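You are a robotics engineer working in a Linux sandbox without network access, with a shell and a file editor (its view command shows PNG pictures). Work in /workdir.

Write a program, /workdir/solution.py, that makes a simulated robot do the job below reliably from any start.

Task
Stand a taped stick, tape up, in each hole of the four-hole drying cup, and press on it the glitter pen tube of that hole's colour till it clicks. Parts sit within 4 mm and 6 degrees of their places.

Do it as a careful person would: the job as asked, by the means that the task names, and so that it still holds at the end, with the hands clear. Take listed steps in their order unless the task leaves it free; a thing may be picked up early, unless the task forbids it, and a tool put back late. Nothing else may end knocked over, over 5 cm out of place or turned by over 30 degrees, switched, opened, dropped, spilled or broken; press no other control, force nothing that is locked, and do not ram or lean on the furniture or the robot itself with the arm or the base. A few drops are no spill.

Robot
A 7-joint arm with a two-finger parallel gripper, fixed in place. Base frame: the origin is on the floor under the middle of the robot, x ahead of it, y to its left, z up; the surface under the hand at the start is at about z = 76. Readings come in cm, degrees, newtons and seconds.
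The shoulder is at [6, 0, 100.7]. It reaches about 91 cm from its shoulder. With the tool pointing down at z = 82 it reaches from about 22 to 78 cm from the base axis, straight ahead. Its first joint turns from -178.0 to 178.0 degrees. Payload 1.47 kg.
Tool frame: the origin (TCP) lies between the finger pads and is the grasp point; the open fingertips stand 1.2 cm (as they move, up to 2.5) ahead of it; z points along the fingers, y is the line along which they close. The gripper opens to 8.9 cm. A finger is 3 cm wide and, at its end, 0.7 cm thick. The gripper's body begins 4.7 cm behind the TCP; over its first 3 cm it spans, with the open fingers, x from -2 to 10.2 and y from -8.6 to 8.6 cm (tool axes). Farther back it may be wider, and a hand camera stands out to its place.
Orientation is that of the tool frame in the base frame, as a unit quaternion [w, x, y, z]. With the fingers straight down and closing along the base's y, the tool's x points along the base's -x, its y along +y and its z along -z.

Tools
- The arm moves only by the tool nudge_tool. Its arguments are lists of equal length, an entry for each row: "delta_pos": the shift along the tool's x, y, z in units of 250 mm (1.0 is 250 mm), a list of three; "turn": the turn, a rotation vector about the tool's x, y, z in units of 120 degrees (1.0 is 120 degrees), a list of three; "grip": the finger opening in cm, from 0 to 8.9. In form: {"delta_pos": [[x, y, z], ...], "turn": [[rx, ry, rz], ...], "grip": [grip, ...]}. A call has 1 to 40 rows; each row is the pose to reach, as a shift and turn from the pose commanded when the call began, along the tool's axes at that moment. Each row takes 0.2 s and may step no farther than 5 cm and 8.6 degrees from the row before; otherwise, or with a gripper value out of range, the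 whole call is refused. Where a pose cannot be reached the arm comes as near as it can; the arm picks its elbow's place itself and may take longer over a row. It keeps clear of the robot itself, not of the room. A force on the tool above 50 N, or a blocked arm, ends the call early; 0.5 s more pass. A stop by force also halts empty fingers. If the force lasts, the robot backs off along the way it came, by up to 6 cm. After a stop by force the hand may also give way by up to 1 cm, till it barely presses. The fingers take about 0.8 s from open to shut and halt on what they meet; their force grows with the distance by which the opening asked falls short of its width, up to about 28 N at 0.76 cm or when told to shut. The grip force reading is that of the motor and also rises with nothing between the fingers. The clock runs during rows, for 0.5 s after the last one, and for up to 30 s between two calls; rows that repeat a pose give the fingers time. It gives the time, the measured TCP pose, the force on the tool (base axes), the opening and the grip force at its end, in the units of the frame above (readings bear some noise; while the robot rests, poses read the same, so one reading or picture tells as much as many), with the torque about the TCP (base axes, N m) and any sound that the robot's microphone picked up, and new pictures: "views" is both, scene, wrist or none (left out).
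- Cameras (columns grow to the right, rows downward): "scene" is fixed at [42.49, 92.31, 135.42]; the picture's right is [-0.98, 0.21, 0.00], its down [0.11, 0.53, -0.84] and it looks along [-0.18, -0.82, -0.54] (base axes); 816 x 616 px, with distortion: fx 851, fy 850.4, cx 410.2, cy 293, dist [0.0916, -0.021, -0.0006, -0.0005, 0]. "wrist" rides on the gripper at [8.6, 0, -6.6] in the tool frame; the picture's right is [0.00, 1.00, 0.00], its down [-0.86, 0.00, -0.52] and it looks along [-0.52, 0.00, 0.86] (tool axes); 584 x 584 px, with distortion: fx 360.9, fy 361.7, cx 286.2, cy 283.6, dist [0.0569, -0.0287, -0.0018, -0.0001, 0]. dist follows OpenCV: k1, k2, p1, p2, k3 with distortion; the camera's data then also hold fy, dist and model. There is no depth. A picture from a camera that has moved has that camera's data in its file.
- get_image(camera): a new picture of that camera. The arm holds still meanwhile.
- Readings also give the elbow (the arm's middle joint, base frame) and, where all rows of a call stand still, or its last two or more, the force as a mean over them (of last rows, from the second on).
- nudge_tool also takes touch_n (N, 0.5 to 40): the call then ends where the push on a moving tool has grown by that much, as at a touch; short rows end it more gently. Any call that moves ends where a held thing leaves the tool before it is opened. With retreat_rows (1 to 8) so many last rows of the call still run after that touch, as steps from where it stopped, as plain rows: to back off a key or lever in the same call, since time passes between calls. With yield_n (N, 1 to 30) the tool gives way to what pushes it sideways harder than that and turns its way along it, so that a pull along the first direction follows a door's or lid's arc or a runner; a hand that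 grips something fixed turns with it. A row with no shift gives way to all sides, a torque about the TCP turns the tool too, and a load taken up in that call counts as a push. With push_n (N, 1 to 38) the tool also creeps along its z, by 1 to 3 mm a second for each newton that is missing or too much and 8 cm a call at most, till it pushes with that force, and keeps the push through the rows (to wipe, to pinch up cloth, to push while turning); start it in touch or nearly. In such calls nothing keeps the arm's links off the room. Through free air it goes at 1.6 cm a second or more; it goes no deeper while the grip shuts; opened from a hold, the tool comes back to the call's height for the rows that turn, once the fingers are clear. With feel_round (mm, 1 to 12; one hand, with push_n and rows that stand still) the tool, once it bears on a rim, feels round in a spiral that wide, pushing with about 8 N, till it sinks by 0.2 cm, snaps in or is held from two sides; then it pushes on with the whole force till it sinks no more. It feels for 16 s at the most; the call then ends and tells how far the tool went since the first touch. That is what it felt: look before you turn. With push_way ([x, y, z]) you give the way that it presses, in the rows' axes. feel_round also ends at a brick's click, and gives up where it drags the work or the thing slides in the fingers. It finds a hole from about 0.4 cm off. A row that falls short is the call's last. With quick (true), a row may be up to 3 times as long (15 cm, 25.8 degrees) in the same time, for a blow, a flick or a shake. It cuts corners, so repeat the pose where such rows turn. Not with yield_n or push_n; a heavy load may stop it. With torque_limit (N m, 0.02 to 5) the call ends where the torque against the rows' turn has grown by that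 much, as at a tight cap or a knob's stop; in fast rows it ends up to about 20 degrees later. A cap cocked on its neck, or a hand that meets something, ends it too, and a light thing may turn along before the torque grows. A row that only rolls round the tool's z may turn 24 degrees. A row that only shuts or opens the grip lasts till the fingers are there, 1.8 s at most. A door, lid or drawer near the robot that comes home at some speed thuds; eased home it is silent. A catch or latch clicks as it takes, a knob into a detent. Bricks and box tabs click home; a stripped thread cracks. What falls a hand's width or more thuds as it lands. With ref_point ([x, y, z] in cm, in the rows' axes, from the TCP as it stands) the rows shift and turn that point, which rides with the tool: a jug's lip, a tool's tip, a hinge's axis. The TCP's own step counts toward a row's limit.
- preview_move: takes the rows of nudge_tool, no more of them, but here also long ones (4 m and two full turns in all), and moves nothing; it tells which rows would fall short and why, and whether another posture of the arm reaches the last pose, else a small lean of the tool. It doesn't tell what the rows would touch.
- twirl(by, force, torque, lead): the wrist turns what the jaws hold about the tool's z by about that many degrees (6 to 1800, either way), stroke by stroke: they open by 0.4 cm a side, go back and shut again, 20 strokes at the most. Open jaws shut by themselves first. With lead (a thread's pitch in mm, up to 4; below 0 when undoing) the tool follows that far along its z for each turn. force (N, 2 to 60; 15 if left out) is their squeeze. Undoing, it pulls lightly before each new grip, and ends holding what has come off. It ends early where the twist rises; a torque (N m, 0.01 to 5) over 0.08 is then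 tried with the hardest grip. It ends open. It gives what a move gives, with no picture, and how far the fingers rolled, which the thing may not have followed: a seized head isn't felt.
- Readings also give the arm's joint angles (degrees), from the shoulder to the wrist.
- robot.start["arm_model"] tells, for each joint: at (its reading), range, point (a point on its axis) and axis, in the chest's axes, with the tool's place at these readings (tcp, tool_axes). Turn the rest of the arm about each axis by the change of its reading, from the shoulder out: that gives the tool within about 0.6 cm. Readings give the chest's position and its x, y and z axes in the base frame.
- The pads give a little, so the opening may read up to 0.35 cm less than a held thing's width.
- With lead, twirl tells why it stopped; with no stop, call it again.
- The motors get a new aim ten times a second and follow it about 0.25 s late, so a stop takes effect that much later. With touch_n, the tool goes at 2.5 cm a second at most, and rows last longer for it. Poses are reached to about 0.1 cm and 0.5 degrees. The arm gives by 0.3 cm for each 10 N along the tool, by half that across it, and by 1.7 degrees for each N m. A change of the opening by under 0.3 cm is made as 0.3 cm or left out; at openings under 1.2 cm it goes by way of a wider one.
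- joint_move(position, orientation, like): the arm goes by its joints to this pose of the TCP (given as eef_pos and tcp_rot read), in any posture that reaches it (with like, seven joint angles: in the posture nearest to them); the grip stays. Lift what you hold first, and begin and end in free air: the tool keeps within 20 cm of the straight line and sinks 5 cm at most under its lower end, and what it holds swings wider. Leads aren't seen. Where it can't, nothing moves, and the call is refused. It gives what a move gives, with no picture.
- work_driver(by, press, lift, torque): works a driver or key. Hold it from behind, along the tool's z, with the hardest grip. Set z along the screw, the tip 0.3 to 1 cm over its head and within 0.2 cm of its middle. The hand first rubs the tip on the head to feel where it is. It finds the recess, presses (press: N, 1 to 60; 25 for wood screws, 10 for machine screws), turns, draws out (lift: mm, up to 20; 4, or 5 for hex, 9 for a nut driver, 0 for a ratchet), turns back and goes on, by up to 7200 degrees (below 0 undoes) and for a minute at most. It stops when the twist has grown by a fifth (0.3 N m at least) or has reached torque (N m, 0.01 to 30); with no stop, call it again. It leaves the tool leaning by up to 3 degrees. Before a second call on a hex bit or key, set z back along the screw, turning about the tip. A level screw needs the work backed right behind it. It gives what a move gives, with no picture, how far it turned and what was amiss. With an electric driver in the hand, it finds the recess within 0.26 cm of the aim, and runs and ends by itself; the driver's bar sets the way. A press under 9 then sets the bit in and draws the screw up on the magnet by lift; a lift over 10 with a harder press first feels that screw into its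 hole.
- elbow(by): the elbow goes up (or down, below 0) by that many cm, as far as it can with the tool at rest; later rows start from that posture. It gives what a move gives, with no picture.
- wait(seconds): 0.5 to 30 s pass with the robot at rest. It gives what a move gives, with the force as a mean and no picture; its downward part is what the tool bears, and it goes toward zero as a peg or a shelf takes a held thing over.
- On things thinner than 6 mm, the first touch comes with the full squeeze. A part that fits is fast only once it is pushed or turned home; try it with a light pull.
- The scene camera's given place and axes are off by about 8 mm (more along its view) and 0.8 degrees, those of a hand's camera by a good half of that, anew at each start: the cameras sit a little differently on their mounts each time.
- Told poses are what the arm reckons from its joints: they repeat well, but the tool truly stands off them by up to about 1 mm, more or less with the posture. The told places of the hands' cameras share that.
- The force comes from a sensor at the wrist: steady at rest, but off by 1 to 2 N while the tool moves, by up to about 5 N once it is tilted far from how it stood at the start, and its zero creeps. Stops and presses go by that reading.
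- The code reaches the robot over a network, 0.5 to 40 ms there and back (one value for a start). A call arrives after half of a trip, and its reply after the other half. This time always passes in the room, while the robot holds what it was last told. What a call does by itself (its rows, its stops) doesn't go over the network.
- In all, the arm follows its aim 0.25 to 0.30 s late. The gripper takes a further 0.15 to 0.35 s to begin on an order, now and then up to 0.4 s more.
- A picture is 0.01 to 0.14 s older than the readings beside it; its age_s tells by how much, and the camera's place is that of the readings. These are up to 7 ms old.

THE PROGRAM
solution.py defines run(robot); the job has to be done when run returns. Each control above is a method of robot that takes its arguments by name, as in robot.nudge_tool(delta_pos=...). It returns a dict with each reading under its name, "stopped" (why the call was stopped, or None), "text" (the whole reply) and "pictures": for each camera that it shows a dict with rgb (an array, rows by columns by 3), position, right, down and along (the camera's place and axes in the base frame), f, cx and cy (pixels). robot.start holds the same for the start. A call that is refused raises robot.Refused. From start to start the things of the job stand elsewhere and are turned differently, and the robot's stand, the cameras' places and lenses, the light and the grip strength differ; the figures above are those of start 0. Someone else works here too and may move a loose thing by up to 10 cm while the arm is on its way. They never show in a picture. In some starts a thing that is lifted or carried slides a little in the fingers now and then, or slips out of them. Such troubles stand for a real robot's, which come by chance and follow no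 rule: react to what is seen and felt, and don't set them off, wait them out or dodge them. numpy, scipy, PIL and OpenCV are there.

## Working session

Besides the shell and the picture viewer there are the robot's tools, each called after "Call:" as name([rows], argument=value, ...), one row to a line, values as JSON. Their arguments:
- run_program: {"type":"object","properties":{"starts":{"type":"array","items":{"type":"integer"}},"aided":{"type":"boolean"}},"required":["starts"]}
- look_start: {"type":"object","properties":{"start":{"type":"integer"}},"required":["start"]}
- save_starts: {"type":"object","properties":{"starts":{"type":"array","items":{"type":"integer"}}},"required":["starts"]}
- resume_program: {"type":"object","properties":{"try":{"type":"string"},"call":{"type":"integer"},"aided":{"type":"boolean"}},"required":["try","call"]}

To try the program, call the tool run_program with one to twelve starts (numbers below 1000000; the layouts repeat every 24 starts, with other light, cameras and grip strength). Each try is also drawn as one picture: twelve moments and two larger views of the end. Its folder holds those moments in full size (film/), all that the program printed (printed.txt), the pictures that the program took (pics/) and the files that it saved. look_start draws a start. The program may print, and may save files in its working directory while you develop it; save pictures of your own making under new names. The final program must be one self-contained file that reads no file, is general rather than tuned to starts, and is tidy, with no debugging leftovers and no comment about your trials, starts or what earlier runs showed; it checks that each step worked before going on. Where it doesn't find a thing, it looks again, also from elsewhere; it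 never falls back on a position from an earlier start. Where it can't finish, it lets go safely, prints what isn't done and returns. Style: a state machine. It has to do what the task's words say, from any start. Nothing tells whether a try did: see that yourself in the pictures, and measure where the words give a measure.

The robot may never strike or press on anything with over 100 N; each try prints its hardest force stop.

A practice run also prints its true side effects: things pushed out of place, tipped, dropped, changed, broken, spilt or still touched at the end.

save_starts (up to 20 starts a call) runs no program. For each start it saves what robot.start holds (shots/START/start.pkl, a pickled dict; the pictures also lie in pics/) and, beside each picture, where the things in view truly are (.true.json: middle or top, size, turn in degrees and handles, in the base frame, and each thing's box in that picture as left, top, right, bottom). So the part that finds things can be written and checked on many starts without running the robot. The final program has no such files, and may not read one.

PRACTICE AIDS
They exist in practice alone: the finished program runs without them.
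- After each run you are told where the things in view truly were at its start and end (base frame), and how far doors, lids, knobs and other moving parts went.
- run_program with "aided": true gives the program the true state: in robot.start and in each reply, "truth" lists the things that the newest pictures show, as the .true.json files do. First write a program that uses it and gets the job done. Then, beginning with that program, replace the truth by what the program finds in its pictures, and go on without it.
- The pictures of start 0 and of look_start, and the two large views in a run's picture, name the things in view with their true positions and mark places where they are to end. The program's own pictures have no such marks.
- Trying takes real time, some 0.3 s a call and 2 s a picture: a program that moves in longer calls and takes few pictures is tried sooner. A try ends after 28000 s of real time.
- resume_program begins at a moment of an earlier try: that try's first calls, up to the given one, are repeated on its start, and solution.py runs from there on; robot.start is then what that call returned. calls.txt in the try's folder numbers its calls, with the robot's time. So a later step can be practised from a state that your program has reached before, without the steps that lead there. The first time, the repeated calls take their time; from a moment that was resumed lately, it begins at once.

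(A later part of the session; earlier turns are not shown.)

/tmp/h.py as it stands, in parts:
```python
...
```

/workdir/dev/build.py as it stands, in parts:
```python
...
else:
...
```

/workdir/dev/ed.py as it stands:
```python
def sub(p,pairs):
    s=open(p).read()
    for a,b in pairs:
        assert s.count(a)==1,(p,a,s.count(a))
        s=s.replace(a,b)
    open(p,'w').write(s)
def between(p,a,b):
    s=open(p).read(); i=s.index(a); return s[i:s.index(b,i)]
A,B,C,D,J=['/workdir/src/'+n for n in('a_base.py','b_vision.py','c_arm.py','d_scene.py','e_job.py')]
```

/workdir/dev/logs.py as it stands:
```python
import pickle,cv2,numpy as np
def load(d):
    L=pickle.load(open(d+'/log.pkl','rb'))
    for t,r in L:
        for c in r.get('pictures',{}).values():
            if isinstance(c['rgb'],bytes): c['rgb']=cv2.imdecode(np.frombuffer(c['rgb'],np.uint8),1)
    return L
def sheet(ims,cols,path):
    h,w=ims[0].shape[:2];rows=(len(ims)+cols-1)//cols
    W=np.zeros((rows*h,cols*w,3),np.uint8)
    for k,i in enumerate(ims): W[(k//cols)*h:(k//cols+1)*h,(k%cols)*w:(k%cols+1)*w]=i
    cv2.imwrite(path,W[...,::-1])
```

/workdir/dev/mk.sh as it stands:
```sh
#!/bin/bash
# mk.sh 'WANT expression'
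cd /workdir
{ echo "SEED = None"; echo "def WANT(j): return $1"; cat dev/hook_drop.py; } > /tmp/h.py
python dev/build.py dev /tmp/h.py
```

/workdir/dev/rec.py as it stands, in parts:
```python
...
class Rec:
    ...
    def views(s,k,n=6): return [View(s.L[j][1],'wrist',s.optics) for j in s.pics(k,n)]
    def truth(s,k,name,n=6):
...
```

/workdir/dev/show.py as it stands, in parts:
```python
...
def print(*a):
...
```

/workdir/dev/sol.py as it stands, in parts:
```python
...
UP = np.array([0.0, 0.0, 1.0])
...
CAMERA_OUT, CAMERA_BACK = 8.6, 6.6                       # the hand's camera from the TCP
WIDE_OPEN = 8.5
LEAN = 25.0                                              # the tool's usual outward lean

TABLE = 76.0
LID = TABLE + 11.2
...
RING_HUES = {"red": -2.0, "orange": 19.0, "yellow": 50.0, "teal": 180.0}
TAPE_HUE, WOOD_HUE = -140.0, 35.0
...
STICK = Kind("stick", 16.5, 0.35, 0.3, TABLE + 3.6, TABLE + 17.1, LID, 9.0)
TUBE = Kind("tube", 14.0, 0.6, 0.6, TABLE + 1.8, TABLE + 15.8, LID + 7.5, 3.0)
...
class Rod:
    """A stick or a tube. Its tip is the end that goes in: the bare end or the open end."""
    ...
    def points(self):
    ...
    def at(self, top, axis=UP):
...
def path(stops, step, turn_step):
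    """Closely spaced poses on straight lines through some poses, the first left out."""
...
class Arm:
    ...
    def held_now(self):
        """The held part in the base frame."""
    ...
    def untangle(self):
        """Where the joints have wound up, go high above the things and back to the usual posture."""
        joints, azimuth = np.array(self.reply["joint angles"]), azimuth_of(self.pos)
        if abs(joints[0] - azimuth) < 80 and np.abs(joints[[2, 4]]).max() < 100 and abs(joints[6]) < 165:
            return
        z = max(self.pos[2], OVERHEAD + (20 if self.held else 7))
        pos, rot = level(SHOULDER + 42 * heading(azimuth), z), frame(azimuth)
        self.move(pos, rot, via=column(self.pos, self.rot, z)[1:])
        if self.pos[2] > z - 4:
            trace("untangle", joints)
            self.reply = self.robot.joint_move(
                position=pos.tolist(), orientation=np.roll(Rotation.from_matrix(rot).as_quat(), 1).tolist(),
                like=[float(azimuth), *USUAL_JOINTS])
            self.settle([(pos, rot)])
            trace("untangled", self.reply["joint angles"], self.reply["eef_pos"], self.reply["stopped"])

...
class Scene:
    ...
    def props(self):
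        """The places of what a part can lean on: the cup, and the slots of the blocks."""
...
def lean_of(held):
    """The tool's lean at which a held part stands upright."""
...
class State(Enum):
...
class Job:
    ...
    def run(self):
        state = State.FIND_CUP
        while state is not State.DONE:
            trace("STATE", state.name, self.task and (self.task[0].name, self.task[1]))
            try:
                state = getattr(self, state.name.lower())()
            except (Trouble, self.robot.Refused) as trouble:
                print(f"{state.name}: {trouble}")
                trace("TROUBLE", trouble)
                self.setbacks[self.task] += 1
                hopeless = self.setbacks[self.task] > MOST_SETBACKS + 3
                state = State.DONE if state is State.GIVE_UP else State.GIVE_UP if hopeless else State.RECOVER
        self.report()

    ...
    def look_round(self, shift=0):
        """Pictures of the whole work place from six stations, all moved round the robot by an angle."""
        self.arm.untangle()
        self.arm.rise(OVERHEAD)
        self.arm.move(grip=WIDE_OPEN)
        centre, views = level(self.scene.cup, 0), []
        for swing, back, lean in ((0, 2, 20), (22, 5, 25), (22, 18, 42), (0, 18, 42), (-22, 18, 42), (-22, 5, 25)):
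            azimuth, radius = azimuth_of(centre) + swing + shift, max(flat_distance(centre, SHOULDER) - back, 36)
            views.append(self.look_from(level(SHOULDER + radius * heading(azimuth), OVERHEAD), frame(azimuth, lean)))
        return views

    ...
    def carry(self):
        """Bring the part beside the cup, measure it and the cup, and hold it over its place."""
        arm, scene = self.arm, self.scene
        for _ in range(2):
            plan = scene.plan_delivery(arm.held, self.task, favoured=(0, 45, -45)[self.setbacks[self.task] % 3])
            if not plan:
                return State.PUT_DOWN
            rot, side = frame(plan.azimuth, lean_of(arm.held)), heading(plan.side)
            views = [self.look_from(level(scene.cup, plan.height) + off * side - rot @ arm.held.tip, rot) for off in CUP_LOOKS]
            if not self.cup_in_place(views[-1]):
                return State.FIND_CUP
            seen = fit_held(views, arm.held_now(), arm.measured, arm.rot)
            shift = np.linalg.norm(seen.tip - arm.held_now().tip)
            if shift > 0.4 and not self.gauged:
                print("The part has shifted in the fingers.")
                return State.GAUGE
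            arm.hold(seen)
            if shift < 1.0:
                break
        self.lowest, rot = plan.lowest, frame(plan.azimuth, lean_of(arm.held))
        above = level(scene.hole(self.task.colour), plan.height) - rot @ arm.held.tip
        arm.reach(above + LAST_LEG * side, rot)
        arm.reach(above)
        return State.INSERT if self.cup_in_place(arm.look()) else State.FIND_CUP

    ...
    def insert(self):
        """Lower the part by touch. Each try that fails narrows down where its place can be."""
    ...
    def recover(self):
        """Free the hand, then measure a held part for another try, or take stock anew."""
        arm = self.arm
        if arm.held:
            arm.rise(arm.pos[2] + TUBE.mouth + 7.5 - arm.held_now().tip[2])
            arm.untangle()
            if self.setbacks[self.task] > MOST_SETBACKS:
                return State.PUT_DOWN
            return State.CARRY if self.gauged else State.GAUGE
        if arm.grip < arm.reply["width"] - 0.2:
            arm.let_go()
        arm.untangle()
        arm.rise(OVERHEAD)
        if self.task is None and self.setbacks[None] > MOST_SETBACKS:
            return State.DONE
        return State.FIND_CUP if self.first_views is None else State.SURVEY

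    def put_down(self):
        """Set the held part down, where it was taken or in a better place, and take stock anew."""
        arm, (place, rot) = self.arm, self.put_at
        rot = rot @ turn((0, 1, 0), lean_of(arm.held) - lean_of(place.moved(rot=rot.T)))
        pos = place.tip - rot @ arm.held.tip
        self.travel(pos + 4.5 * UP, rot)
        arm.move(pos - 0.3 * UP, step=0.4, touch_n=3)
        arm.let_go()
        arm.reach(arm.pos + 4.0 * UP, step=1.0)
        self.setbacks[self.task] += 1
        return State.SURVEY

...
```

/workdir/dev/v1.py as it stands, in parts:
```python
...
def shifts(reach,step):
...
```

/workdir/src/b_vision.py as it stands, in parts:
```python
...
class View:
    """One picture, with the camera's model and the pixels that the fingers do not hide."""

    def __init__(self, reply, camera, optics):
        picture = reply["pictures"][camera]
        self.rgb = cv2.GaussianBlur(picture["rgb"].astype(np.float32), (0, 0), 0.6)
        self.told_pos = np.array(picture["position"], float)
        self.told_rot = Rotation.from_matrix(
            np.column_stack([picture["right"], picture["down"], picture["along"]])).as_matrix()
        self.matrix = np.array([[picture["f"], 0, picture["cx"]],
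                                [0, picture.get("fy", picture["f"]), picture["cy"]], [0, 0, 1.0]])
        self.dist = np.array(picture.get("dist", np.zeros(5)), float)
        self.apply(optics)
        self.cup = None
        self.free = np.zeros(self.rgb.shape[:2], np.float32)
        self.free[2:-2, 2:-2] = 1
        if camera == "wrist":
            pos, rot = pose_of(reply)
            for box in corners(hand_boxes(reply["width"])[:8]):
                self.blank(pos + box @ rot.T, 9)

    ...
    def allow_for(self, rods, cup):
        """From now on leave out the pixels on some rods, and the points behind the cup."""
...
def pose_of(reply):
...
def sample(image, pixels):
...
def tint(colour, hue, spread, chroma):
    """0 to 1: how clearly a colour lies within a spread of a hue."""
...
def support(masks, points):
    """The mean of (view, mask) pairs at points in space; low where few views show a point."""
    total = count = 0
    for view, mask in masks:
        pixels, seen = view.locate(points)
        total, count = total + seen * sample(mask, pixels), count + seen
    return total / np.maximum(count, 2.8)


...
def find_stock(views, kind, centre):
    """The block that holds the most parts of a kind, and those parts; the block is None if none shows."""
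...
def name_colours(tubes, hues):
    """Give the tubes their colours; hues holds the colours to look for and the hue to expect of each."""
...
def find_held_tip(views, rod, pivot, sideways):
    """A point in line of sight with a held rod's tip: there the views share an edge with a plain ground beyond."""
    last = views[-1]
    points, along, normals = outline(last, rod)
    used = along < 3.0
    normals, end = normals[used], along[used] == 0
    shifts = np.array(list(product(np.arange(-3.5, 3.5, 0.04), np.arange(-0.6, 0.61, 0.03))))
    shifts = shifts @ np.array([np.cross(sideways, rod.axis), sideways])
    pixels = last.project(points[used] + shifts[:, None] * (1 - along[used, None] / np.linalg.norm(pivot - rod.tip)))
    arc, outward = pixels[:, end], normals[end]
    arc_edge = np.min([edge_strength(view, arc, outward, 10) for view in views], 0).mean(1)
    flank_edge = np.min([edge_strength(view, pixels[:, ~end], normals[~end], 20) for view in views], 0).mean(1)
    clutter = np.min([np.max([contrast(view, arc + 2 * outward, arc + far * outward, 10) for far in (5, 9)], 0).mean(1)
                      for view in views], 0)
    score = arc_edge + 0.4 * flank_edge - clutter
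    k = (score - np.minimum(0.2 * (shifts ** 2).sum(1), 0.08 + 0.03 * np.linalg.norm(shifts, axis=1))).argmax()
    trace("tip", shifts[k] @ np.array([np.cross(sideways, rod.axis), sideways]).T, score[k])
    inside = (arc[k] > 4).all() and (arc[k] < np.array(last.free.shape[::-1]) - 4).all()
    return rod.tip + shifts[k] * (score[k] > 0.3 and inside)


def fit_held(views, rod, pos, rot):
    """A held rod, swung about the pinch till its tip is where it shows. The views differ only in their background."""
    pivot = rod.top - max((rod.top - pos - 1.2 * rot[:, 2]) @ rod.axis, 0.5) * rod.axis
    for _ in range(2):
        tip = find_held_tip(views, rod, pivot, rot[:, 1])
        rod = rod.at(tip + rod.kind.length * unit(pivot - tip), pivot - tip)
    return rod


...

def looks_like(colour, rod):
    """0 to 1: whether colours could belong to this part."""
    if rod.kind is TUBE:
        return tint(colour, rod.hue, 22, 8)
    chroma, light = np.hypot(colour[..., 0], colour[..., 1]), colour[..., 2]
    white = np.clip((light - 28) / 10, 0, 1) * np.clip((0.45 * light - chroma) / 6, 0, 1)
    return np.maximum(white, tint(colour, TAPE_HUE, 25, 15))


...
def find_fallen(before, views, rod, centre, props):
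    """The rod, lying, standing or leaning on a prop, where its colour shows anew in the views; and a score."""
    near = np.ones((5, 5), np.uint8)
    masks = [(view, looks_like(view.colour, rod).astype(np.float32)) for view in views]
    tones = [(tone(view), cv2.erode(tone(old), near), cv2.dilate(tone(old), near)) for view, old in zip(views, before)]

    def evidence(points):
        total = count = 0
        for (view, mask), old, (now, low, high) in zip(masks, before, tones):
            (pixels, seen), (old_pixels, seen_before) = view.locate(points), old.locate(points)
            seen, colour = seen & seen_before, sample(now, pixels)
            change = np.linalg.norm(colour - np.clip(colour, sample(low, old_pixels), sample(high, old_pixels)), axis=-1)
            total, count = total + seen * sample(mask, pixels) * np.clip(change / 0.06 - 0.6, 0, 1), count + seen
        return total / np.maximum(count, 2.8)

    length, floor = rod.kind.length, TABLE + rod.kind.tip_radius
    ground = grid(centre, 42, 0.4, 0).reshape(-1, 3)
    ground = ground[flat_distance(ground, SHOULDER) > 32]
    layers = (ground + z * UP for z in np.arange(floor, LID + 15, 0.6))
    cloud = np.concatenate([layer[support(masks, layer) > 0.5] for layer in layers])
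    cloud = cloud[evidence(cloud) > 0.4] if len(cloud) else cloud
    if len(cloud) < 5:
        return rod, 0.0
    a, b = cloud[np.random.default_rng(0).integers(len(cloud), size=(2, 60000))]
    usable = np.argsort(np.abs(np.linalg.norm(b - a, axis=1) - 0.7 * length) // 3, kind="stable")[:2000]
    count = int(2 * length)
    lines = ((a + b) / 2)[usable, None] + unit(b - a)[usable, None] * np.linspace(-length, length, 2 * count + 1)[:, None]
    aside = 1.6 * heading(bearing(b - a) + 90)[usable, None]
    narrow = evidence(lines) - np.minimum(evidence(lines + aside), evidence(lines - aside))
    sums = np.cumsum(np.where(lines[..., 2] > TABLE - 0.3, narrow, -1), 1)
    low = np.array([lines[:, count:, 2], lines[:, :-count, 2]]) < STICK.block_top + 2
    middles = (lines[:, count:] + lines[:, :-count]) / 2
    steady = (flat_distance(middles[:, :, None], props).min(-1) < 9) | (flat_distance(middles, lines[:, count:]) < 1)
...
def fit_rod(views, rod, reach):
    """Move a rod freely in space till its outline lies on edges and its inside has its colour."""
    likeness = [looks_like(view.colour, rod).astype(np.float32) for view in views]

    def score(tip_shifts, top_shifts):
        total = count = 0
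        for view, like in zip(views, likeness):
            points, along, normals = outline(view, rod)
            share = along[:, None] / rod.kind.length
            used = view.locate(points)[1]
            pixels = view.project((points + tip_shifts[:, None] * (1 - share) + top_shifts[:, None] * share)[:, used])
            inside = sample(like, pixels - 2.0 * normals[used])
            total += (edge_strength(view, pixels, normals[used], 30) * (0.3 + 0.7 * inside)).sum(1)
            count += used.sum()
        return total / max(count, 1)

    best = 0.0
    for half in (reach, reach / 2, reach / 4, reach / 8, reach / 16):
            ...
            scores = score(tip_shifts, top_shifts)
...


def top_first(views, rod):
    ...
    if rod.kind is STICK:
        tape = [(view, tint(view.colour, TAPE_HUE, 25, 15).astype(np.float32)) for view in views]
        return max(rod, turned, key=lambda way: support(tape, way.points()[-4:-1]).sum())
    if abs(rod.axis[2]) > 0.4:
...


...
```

```bash
cd /workdir && python - <<'E'
import sys; sys.path.insert(0,'dev')
from ed import *
sub(B,[('''"""One picture, with the camera's model and the pixels that the fingers do not hide."""''','''"""One picture, with the camera's model and the pixels that the hand does not hide."""'''),
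("""            pos, rot = pose_of(reply)
            for box in""","""            self.free[int(HOUSING_FROM * len(self.free)):] = 0
            pos, rot = pose_of(reply)
            for box in"""),
("""    inside = (arc[k] > 4).all() and (arc[k] < np.array(last.free.shape[::-1]) - 4).all()
    return rod.tip + shifts[k] * (score[k] > 0.3 and inside)""",
"""    return rod.tip + shifts[k] * (score[k] > 0.3)"""),
("""    for _ in range(2):
        tip = find_held_tip(views, rod, pivot, rot[:, 1])
        rod = rod.at(""","""    for _ in range(2):
        tip = find_held_tip(views, rod, pivot, rot[:, 1])
        rod = rod.at("""),
("""    if len(cloud) < 5:
        return rod, 0.0
    a, b = cloud[np.random.default_rng(0).integers(len(cloud), size=(2, 60000))]
""","""    seeds = cloud[support(coloured(views, rod), cloud) > 0.4]
    if len(seeds) < 3:
        return rod, 0.0
    rng = np.random.default_rng(0)
    a, b = rng.choice(seeds, 60000), rng.choice(cloud, 60000)
"""),
("""    cloud = cloud[evidence(cloud) > 0.4] if len(cloud) else cloud
""","""    cloud = cloud[evidence(cloud) > 0.4]
"""),
('''def looks_like(colour, rod):
    """0 to 1: whether colours could belong to this part."""
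    if rod.kind is TUBE:
        return tint(colour, rod.hue, 22, 8)
    chroma, light = np.hypot(colour[..., 0], colour[..., 1]), colour[..., 2]
    white = np.clip((light - 28) / 10, 0, 1) * np.clip((0.45 * light - chroma) / 6, 0, 1)
    return np.maximum(white, tint(colour, TAPE_HUE, 25, 15))
''','''def coloured(views, rod):
    """Each view with a mask of what has the colour of a tube, or of a stick's tape."""
    return [(view, tint(view.colour, rod.hue, 23, 8 if rod.kind is TUBE else 15).astype(np.float32)) for view in views]


def likenesses(views, rod):
    """Each view with a mask of what could belong to a part."""
    def white(colour):
        chroma, light = np.hypot(colour[..., 0], colour[..., 1]), colour[..., 2]
        return np.clip((light - 28) / 10, 0, 1) * np.clip((0.45 * light - chroma) / 6, 0, 1)

    return [(view, mask if rod.kind is TUBE else np.maximum(mask, white(view.colour)))
            for view, mask in coloured(views, rod)]
'''),
("    masks = [(view, looks_like(view.colour, rod).astype(np.float32)) for view in views]\n","    masks = likenesses(views, rod)\n"),
("    likeness = [looks_like(view.colour, rod).astype(np.float32) for view in views]\n","    masks = likenesses(views, rod)\n"),
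("        for view, like in zip(views, likeness):\n","        for view, mask in masks:\n"),
("inside = sample(like, pixels","inside = sample(mask, pixels"),
("""        tape = [(view, tint(view.colour, TAPE_HUE, 25, 15).astype(np.float32)) for view in views]
        return max(rod, turned, key=lambda way: support(tape, way.points()[-4:-1]).sum())""",
"""        return max(rod, turned, key=lambda way: support(coloured(views, rod), way.points()[-4:-1]).sum())"""),
])
sub(A,[("WIDE_OPEN = 8.5\n","HOUSING_FROM = 0.88                                      # the hand may fill its picture from this share down\nWIDE_OPEN = 8.5\n"),
("LEAN = 25.0                                              # the tool's usual outward lean\n",
 "LEAN = 25.0                                              # the tool's usual outward lean\nMOST_LEAN = 65.0                                         # beyond it the hand hides a held part's tip\n")])
sub(C,[("""        if abs(joints[0] - azimuth) < 80 and np.abs(joints[[2, 4]]).max() < 100 and abs(joints[6]) < 165:
""","""        if np.all(np.abs(joints[[0, 2, 4, 5, 6]] - [azimuth, 0, 0, 90, 0]) < [80, 100, 100, 90, 165]):
"""),
("        if self.pos[2] > z - 4:\n","        if self.pos[2] > z - 8:\n")])
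sub(J,[("""            seen = fit_held(views, arm.held_now(), arm.measured, arm.rot)
""","""            if lean_of(arm.held) > MOST_LEAN:
                break
            seen = fit_held(views, arm.held_now(), arm.measured, arm.rot)
"""),
("return State.CARRY if self.gauged else State.GAUGE","return State.CARRY if self.gauged or lean_of(arm.held) > MOST_LEAN else State.GAUGE"),
('''"""Set the held part down, where it was taken or in a better place, and take stock anew."""''','''"""Set the held part down, where it was taken or in a better place, to take it anew."""'''),
("""        self.setbacks[self.task] += 1
        return State.SURVEY
""","""        arm.untangle()
        self.scene.loose.append(place)
        self.setbacks[self.task] += 1
        return State.NEXT_PART
""")])
E
python dev/build.py none; cat > tmp/tfall.py <<'E'
"""find_fallen on every survey of some runs, against the truth"""
import sys; sys.path.insert(0,'dev')
from rec import *
import time
for d in sys.argv[1:]:
    r=Rec(d); sc=Scene(); sc.cup=r.cup; B=r.views(r.surveys[0]); stock=[]
    for kind in (STICK,TUBE):
        b,rods=find_stock(B,kind,r.cup); sc.blocks[kind]=b; stock+=rods
    hues={x.colour:x.hue for x in name_colours([x for x in stock if x.kind is TUBE],RING_HUES)}
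    for v in B: v.allow_for(stock,sc.cup)
    out=[]
    for k in r.surveys[1:]:
        V=r.views(k); known=[]; fallen={STICK:[],TUBE:[]}
        for kind,name in((STICK,'taped stick'),(TUBE,'glitter pen tube')):
            for t in r.truth(k,name):
                c=np.array(t['centre']); home=t['tilt']<4 and (abs(c[2]-(86.4 if kind is STICK else 98.7))<.4 or any(np.linalg.norm(x.middle-c)<.7 for x in stock))
                if home: known.append(Rod(kind,c+kind.length/2*UP))
                elif c[2]>70: fallen[kind].append(c)
        for v in V: v.allow_for(known,sc.cup)
        res=''
        for kind,hs in((STICK,[TAPE_HUE]),(TUBE,list(hues.values()))):
            if not fallen[kind] and (kind is TUBE or '-n' not in __import__('os').environ.get('O','')): continue
            best=[]
            for h in hs:
                f,s=find_fallen(B,V,Rod(kind,[0,0,0],hue=h),r.cup,sc.props()); s2=0
                if s>.55: f,s2=fit_rod(V,f,1.)
                if s2>.3: best.append(('ok' if any(np.linalg.norm(f.middle-c)<1.2 for c in fallen[kind]) else 'FALSE')+'%.2f/%.2f'%(s,s2))
            res+=kind.name[0]+str(len(fallen[kind]))+':'+','.join(best)+' '
        if res: out.append(f'{k} {res}')
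    print(d[5:],'| '.join(out),flush=True)
E
(O=-n python tmp/tfall.py runs/024_start8[345] & O=-n python tmp/tfall.py runs/024_start8[678] runs/023_start79; wait) 2>&1 | tail -12
```

```text
024_start86 88 s1:ok0.78/0.54 | 272 s0: | 291 s0: | 310 s0: | 343 s0: t1:FALSE0.84/0.49 
024_start83 87 s1:ok0.87/0.82 | 193 s1:ok1.00/0.87 | 232 s1:ok0.80/0.86 | 251 s1:ok0.80/0.86 | 354 s1:ok0.92/0.85 | 390 s1:ok0.92/0.85 | 430 s1:ok0.99/0.84 
024_start84 85 s1:ok1.00/0.83 | 225 s0: | 317 s0: 
024_start85 85 s1:ok0.78/0.84 | 187 s1:ok0.79/0.74 | 238 s1:ok1.00/0.87 | 257 s1:ok0.99/0.88 | 295 s1:ok1.00/0.87 | 314 s1:ok1.00/0.87 | 349 s1:ok1.00/0.87 | 386 s1:ok1.00/0.87 | 421 s1:ok1.00/0.88 
024_start87 88 s1:ok0.97/0.83 | 192 s1:ok1.00/0.85 | 340 s0: t1:ok0.57/0.39 | 359 s0: t1:FALSE0.65/0.36 | 378 s0: t1:FALSE0.62/0.31,FALSE0.56/0.38 | 407 s0: t1:FALSE0.68/0.34 | 436 s0: t1:FALSE0.66/0.31,FALSE0.57/0.34 | 465 s0: t1:FALSE0.59/0.33,FALSE0.63/0.31 | 494 s0: t1:FALSE0.62/0.43 | 523 s0: t1:FALSE0.56/0.37 | 598 s0: | 617 s0: | 636 s0: | 671 s0: t1:ok1.00/0.73 
024_start88 84 s0: | 104 s0: | 126 s0: | 224 s0: | 356 s0: t1:ok0.96/0.48,ok0.98/0.50 
023_start79 162 s1:ok0.84/0.81 | 293 s0: t1:ok0.87/0.47,ok0.90/0.49 | 435 s0: t1:FALSE0.77/0.32 
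```

```bash
cd /workdir && dev/mk.sh 'len(j.scene.placed) in (1, 6)'; df -h /workdir | tail -1
```

```text
/dev/vda        252G   11G   72G  13% /
```

Call:
run_program(starts=[83,84,85,89,90,91], aided=true)

```text
start 83: the program ran to its end; ended at 675 s after 402 calls; force stops 0; side effects: dry stick on the floor; picture: runs/025_start83/film.png
truly, at the start (base frame, cm): four-hole drying cup middle [46.2, 39.6, 81.6], turned 124.0 degrees; taped stick middle [30.3, 53.7, 84.8], turned -11.0 degrees; taped stick middle [34.4, 53.0, 84.8], turned -11.0 degrees; taped stick middle [38.6, 52.2, 84.8], turned -11.0 degrees; taped stick middle [42.7, 51.4, 84.8], turned -11.0 degrees; glitter pen tube middle [59.9, 25.7, 84.8], turned -55.0 degrees; glitter pen tube middle [55.1, 32.6, 84.8], turned -55.0 degrees; glitter pen tube middle [62.3, 22.3, 84.8], turned -55.0 degrees; glitter pen tube middle [57.5, 29.1, 84.8], turned -55.0 degrees; stick block middle [36.5, 52.6, 77.8], turned -11.0 degrees
truly, at the end (base frame, cm): four-hole drying cup middle [46.2, 39.6, 81.6], turned 125.0 degrees; taped stick middle [45.6, 36.8, 86.4], turned -32.0 degrees; taped stick middle [46.7, 42.5, 86.4], turned -101.0 degrees; taped stick middle [49.0, 39.1, 86.4], turned -67.0 degrees; glitter pen tube middle [45.6, 36.8, 98.7], turned -36.0 degrees; glitter pen tube middle [55.0, 32.5, 84.8], turned -55.0 degrees; glitter pen tube middle [46.7, 42.5, 98.7], turned -97.0 degrees; glitter pen tube middle [49.0, 39.1, 98.7], turned -73.0 degrees; stick block middle [36.5, 52.6, 77.8], turned -11.0 degrees
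truly, parts that move: scale tare button slides from 0 (shut) to 2 (open) mm: -0 at the start, -0 to -0 on the way, -0 at the end
CARRY: the part slipped out of the fingers
The part has shifted in the fingers.
INSERT: the part did not go in
INSERT: the part did not go in
GAUGE: the part slipped out of the fingers
Not done: stick of the orange hole, tube of the orange hole

start 84: the program ran to its end; ended at 639 s after 387 calls; force stops 0; side effects: none; picture: runs/025_start84/film.png
truly, at the start (base frame, cm): four-hole drying cup middle [44.2, 45.5, 81.6], turned 144.0 degrees; taped stick middle [19.7, 59.5, 84.8], turned -33.0 degrees; taped stick middle [23.3, 57.3, 84.8], turned -33.0 degrees; taped stick middle [26.8, 55.0, 84.8], turned -33.0 degrees; taped stick middle [30.3, 52.7, 84.8], turned -33.0 degrees; glitter pen tube middle [45.9, 27.1, 84.8], turned -41.0 degrees; glitter pen tube middle [39.6, 32.6, 84.8], turned -41.0 degrees; glitter pen tube middle [49.1, 24.3, 84.8], turned -41.0 degrees; glitter pen tube middle [42.8, 29.8, 84.8], turned -41.0 degrees; peg block middle [44.3, 28.5, 78.3], turned -41.0 degrees
truly, at the end (base frame, cm): four-hole drying cup middle [44.1, 45.5, 81.6], turned 146.0 degrees; taped stick middle [44.5, 42.6, 86.4], turned -59.0 degrees; taped stick middle [43.5, 48.3, 86.4], turned -82.0 degrees; taped stick middle [41.2, 44.9, 86.4], turned -100.0 degrees; taped stick middle [46.9, 46.0, 86.4], turned -62.0 degrees; glitter pen tube middle [44.6, 42.7, 98.7], turned 3.0 degrees; glitter pen tube middle [41.2, 44.9, 98.7], turned 17.0 degrees; glitter pen tube middle [43.5, 48.3, 98.7], turned -62.0 degrees; glitter pen tube middle [46.9, 46.0, 98.7], turned 74.0 degrees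; stick block middle [25.0, 56.1, 77.8], turned -33.0 degrees; peg block middle [44.3, 28.4, 78.3], turned -41.0 degrees
truly, parts that move: scale tare button slides from 0 (shut) to 2 (open) mm: -0 at the start, -0 to -0 on the way, -0 at the end
CARRY: the part slipped out of the fingers
CARRY: the part slipped out of the fingers
All four sticks stand in the cup, each with its tube on.

start 85: the program ran to its end; ended at 550 s after 344 calls; force stops 0; side effects: none; picture: runs/025_start85/film.png
truly, at the start (base frame, cm): four-hole drying cup middle [54.5, 40.3, 81.6], turned -113.0 degrees; taped stick middle [42.3, 60.4, 84.8], turned -58.0 degrees; taped stick middle [44.5, 56.8, 84.8], turned -58.0 degrees; taped stick middle [46.7, 53.3, 84.8], turned -58.0 degrees; taped stick middle [49.0, 49.7, 84.8], turned -58.0 degrees; glitter pen tube middle [66.9, 17.2, 84.8], turned -78.0 degrees; glitter pen tube middle [65.1, 25.4, 84.8], turned -78.0 degrees; glitter pen tube middle [67.8, 13.1, 84.8], turned -78.0 degrees; glitter pen tube middle [66.0, 21.3, 84.8], turned -78.0 degrees
truly, at the end (base frame, cm): four-hole drying cup middle [54.5, 40.3, 81.6], turned -113.0 degrees; taped stick middle [51.8, 39.1, 86.4], turned -76.0 degrees; taped stick middle [53.4, 42.9, 86.4], turned -100.0 degrees; taped stick middle [55.6, 37.5, 86.4], turned -12.0 degrees; taped stick middle [57.2, 41.3, 86.4], turned -68.0 degrees; glitter pen tube middle [57.2, 41.3, 98.7], turned -130.0 degrees; glitter pen tube middle [55.6, 37.5, 98.7], turned -55.0 degrees; glitter pen tube middle [51.8, 39.2, 98.7], turned -48.0 degrees; glitter pen tube middle [53.4, 42.9, 98.7], turned -114.0 degrees; stick block middle [45.7, 55.0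, 77.8], turned -58.0 degrees
truly, parts that move: scale tare button slides from 0 (shut) to 2 (open) mm: -0 at the start, -0 to -0 on the way, -0 at the end
CARRY: the part slipped out of the fingers
CARRY: the part slipped out of the fingers
All four sticks stand in the cup, each with its tube on.

start 89: the program ran to its end; ended at 491 s after 296 calls; force stops 0; side effects: dry stick on the floor; picture: runs/025_start89/film.png
truly, at the start (base frame, cm): four-hole drying cup middle [51.3, 35.1, 81.6], turned 94.0 degrees; taped stick middle [30.0, 46.6, 84.8], turned -40.0 degrees; taped stick middle [33.2, 44.0, 84.8], turned -40.0 degrees; taped stick middle [36.4, 41.3, 84.8], turned -40.0 degrees; taped stick middle [39.7, 38.6, 84.8], turned -40.0 degrees; glitter pen tube middle [69.7, 16.3, 84.8], turned -51.0 degrees; glitter pen tube middle [64.4, 22.8, 84.8], turned -51.0 degrees; glitter pen tube middle [72.3, 13.0, 84.8], turned -51.0 degrees; glitter pen tube middle [67.0, 19.5, 84.8], turned -51.0 degrees
truly, at the end (base frame, cm): four-hole drying cup middle [51.3, 35.1, 81.6], turned 94.0 degrees; taped stick middle [49.0, 36.9, 86.4], turned -62.0 degrees; taped stick middle [53.4, 33.1, 86.4], turned -32.0 degrees; taped stick middle [16.5, 24.8, 0.4], turned 117.0 degrees; taped stick middle [53.1, 37.2, 86.4], turned -80.0 degrees; glitter pen tube middle [69.8, 16.4, 84.8], turned -52.0 degrees; glitter pen tube middle [49.0, 36.9, 98.7], turned 28.0 degrees; glitter pen tube middle [53.1, 37.2, 98.7], turned -83.0 degrees; glitter pen tube middle [53.4, 33.2, 98.7], turned 56.0 degrees; stick block middle [34.8, 42.6, 77.8], turned -40.0 degrees
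truly, parts that move: scale tare button slides from 0 (shut) to 2 (open) mm: -0 at the start, -0 to -0 on the way, -0 at the end
CARRY: the part slipped out of the fingers
Not done: stick of the teal hole, tube of the teal hole

start 90: the program ran to its end; ended at 486 s after 297 calls; force stops 0; side effects: dry stick on the floor; picture: runs/025_start90/film.png
truly, at the start (base frame, cm): four-hole drying cup middle [48.2, 47.8, 81.6], turned -84.0 degrees; taped stick middle [25.6, 58.0, 84.8], turned -42.0 degrees; taped stick middle [28.7, 55.2, 84.8], turned -42.0 degrees; taped stick middle [31.9, 52.4, 84.8], turned -42.0 degrees; taped stick middle [35.0, 49.6, 84.8], turned -42.0 degrees; glitter pen tube middle [64.5, 27.8, 84.8], turned -36.0 degrees; glitter pen tube middle [57.7, 32.7, 84.8], turned -36.0 degrees; glitter pen tube middle [67.9, 25.3, 84.8], turned -36.0 degrees; glitter pen tube middle [61.1, 30.3, 84.8], turned -36.0 degrees; stick block middle [30.3, 53.8, 77.8], turned -42.0 degrees; peg block middle [62.8, 29.0, 78.3], turned -36.0 degrees; wooden coaster middle [62.9, 56.6, 76.4], turned -50.0 degrees
truly, at the end (base frame, cm): four-hole drying cup middle [48.2, 47.8, 81.6], turned -84.0 degrees; taped stick middle [45.9, 49.6, 86.4], turned -76.0 degrees; taped stick middle [50.4, 45.9, 86.4], turned -16.0 degrees; taped stick middle [10.6, 33.0, 0.4], turned 128.0 degrees; taped stick middle [49.9, 50.0, 86.4], turned -67.0 degrees; glitter pen tube middle [49.9, 50.0, 98.7], turned 47.0 degrees; glitter pen tube middle [50.4, 46.0, 98.7], turned 7.0 degrees; glitter pen tube middle [67.9, 25.3, 84.8], turned -36.0 degrees; glitter pen tube middle [45.9, 49.6, 98.7], turned -88.0 degrees; stick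 block middle [30.4, 53.7, 77.8], turned -42.0 degrees
truly, parts that move: scale tare button slides from 0 (shut) to 2 (open) mm: -0 at the start, -0 to -0 on the way, -0 at the end
CARRY: the part slipped out of the fingers
Not done: stick of the red hole, tube of the red hole

start 91: the program ran to its end; ended at 657 s after 382 calls; force stops 0; side effects: none; picture: runs/025_start91/film.png
truly, at the start (base frame, cm): four-hole drying cup middle [44.8, 43.3, 81.6], turned 166.0 degrees; taped stick middle [32.1, 64.5, 84.8], turned -60.0 degrees; taped stick middle [34.2, 60.9, 84.8], turned -60.0 degrees; taped stick middle [36.3, 57.3, 84.8], turned -60.0 degrees; taped stick middle [38.4, 53.6, 84.8], turned -60.0 degrees; glitter pen tube middle [61.2, 27.1, 84.8], turned -37.0 degrees; glitter pen tube middle [54.4, 32.1, 84.8], turned -37.0 degrees; glitter pen tube middle [64.5, 24.6, 84.8], turned -37.0 degrees; glitter pen tube middle [57.8, 29.6, 84.8], turned -37.0 degrees; peg block middle [59.5, 28.4, 78.3], turned -37.0 degrees; stick block middle [35.2, 59.1, 77.8], turned -60.0 degrees; wooden coaster middle [59.4, 53.1, 76.4], turned -50.0 degrees; tile coaster middle [67.9, 44.6, 76.4], turned -41.0 degrees
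truly, at the end (base frame, cm): four-hole drying cup middle [44.8, 43.3, 81.6], turned 166.0 degrees; taped stick middle [43.3, 45.7, 86.4], turned -108.0 degrees; taped stick middle [46.3, 40.8, 86.4], turned -36.0 degrees; taped stick middle [42.3, 41.8, 86.4], turned -136.0 degrees; taped stick middle [47.3, 44.7, 86.4], turned -71.0 degrees; glitter pen tube middle [46.3, 40.8, 98.7], turned 112.0 degrees; glitter pen tube middle [42.3, 41.8, 98.7], turned -21.0 degrees; glitter pen tube middle [43.3, 45.7, 98.7], turned -68.0 degrees; glitter pen tube middle [47.3, 44.7, 98.7], turned 42.0 degrees; stick block middle [35.3, 59.0, 77.8], turned -60.0 degrees
truly, parts that move: scale tare button slides from 0 (shut) to 2 (open) mm: -0 at the start, -0 to -0 on the way, -0 at the end
CARRY: the part slipped out of the fingers
CARRY: the part slipped out of the fingers
All four sticks stand in the cup, each with its tube on.
```

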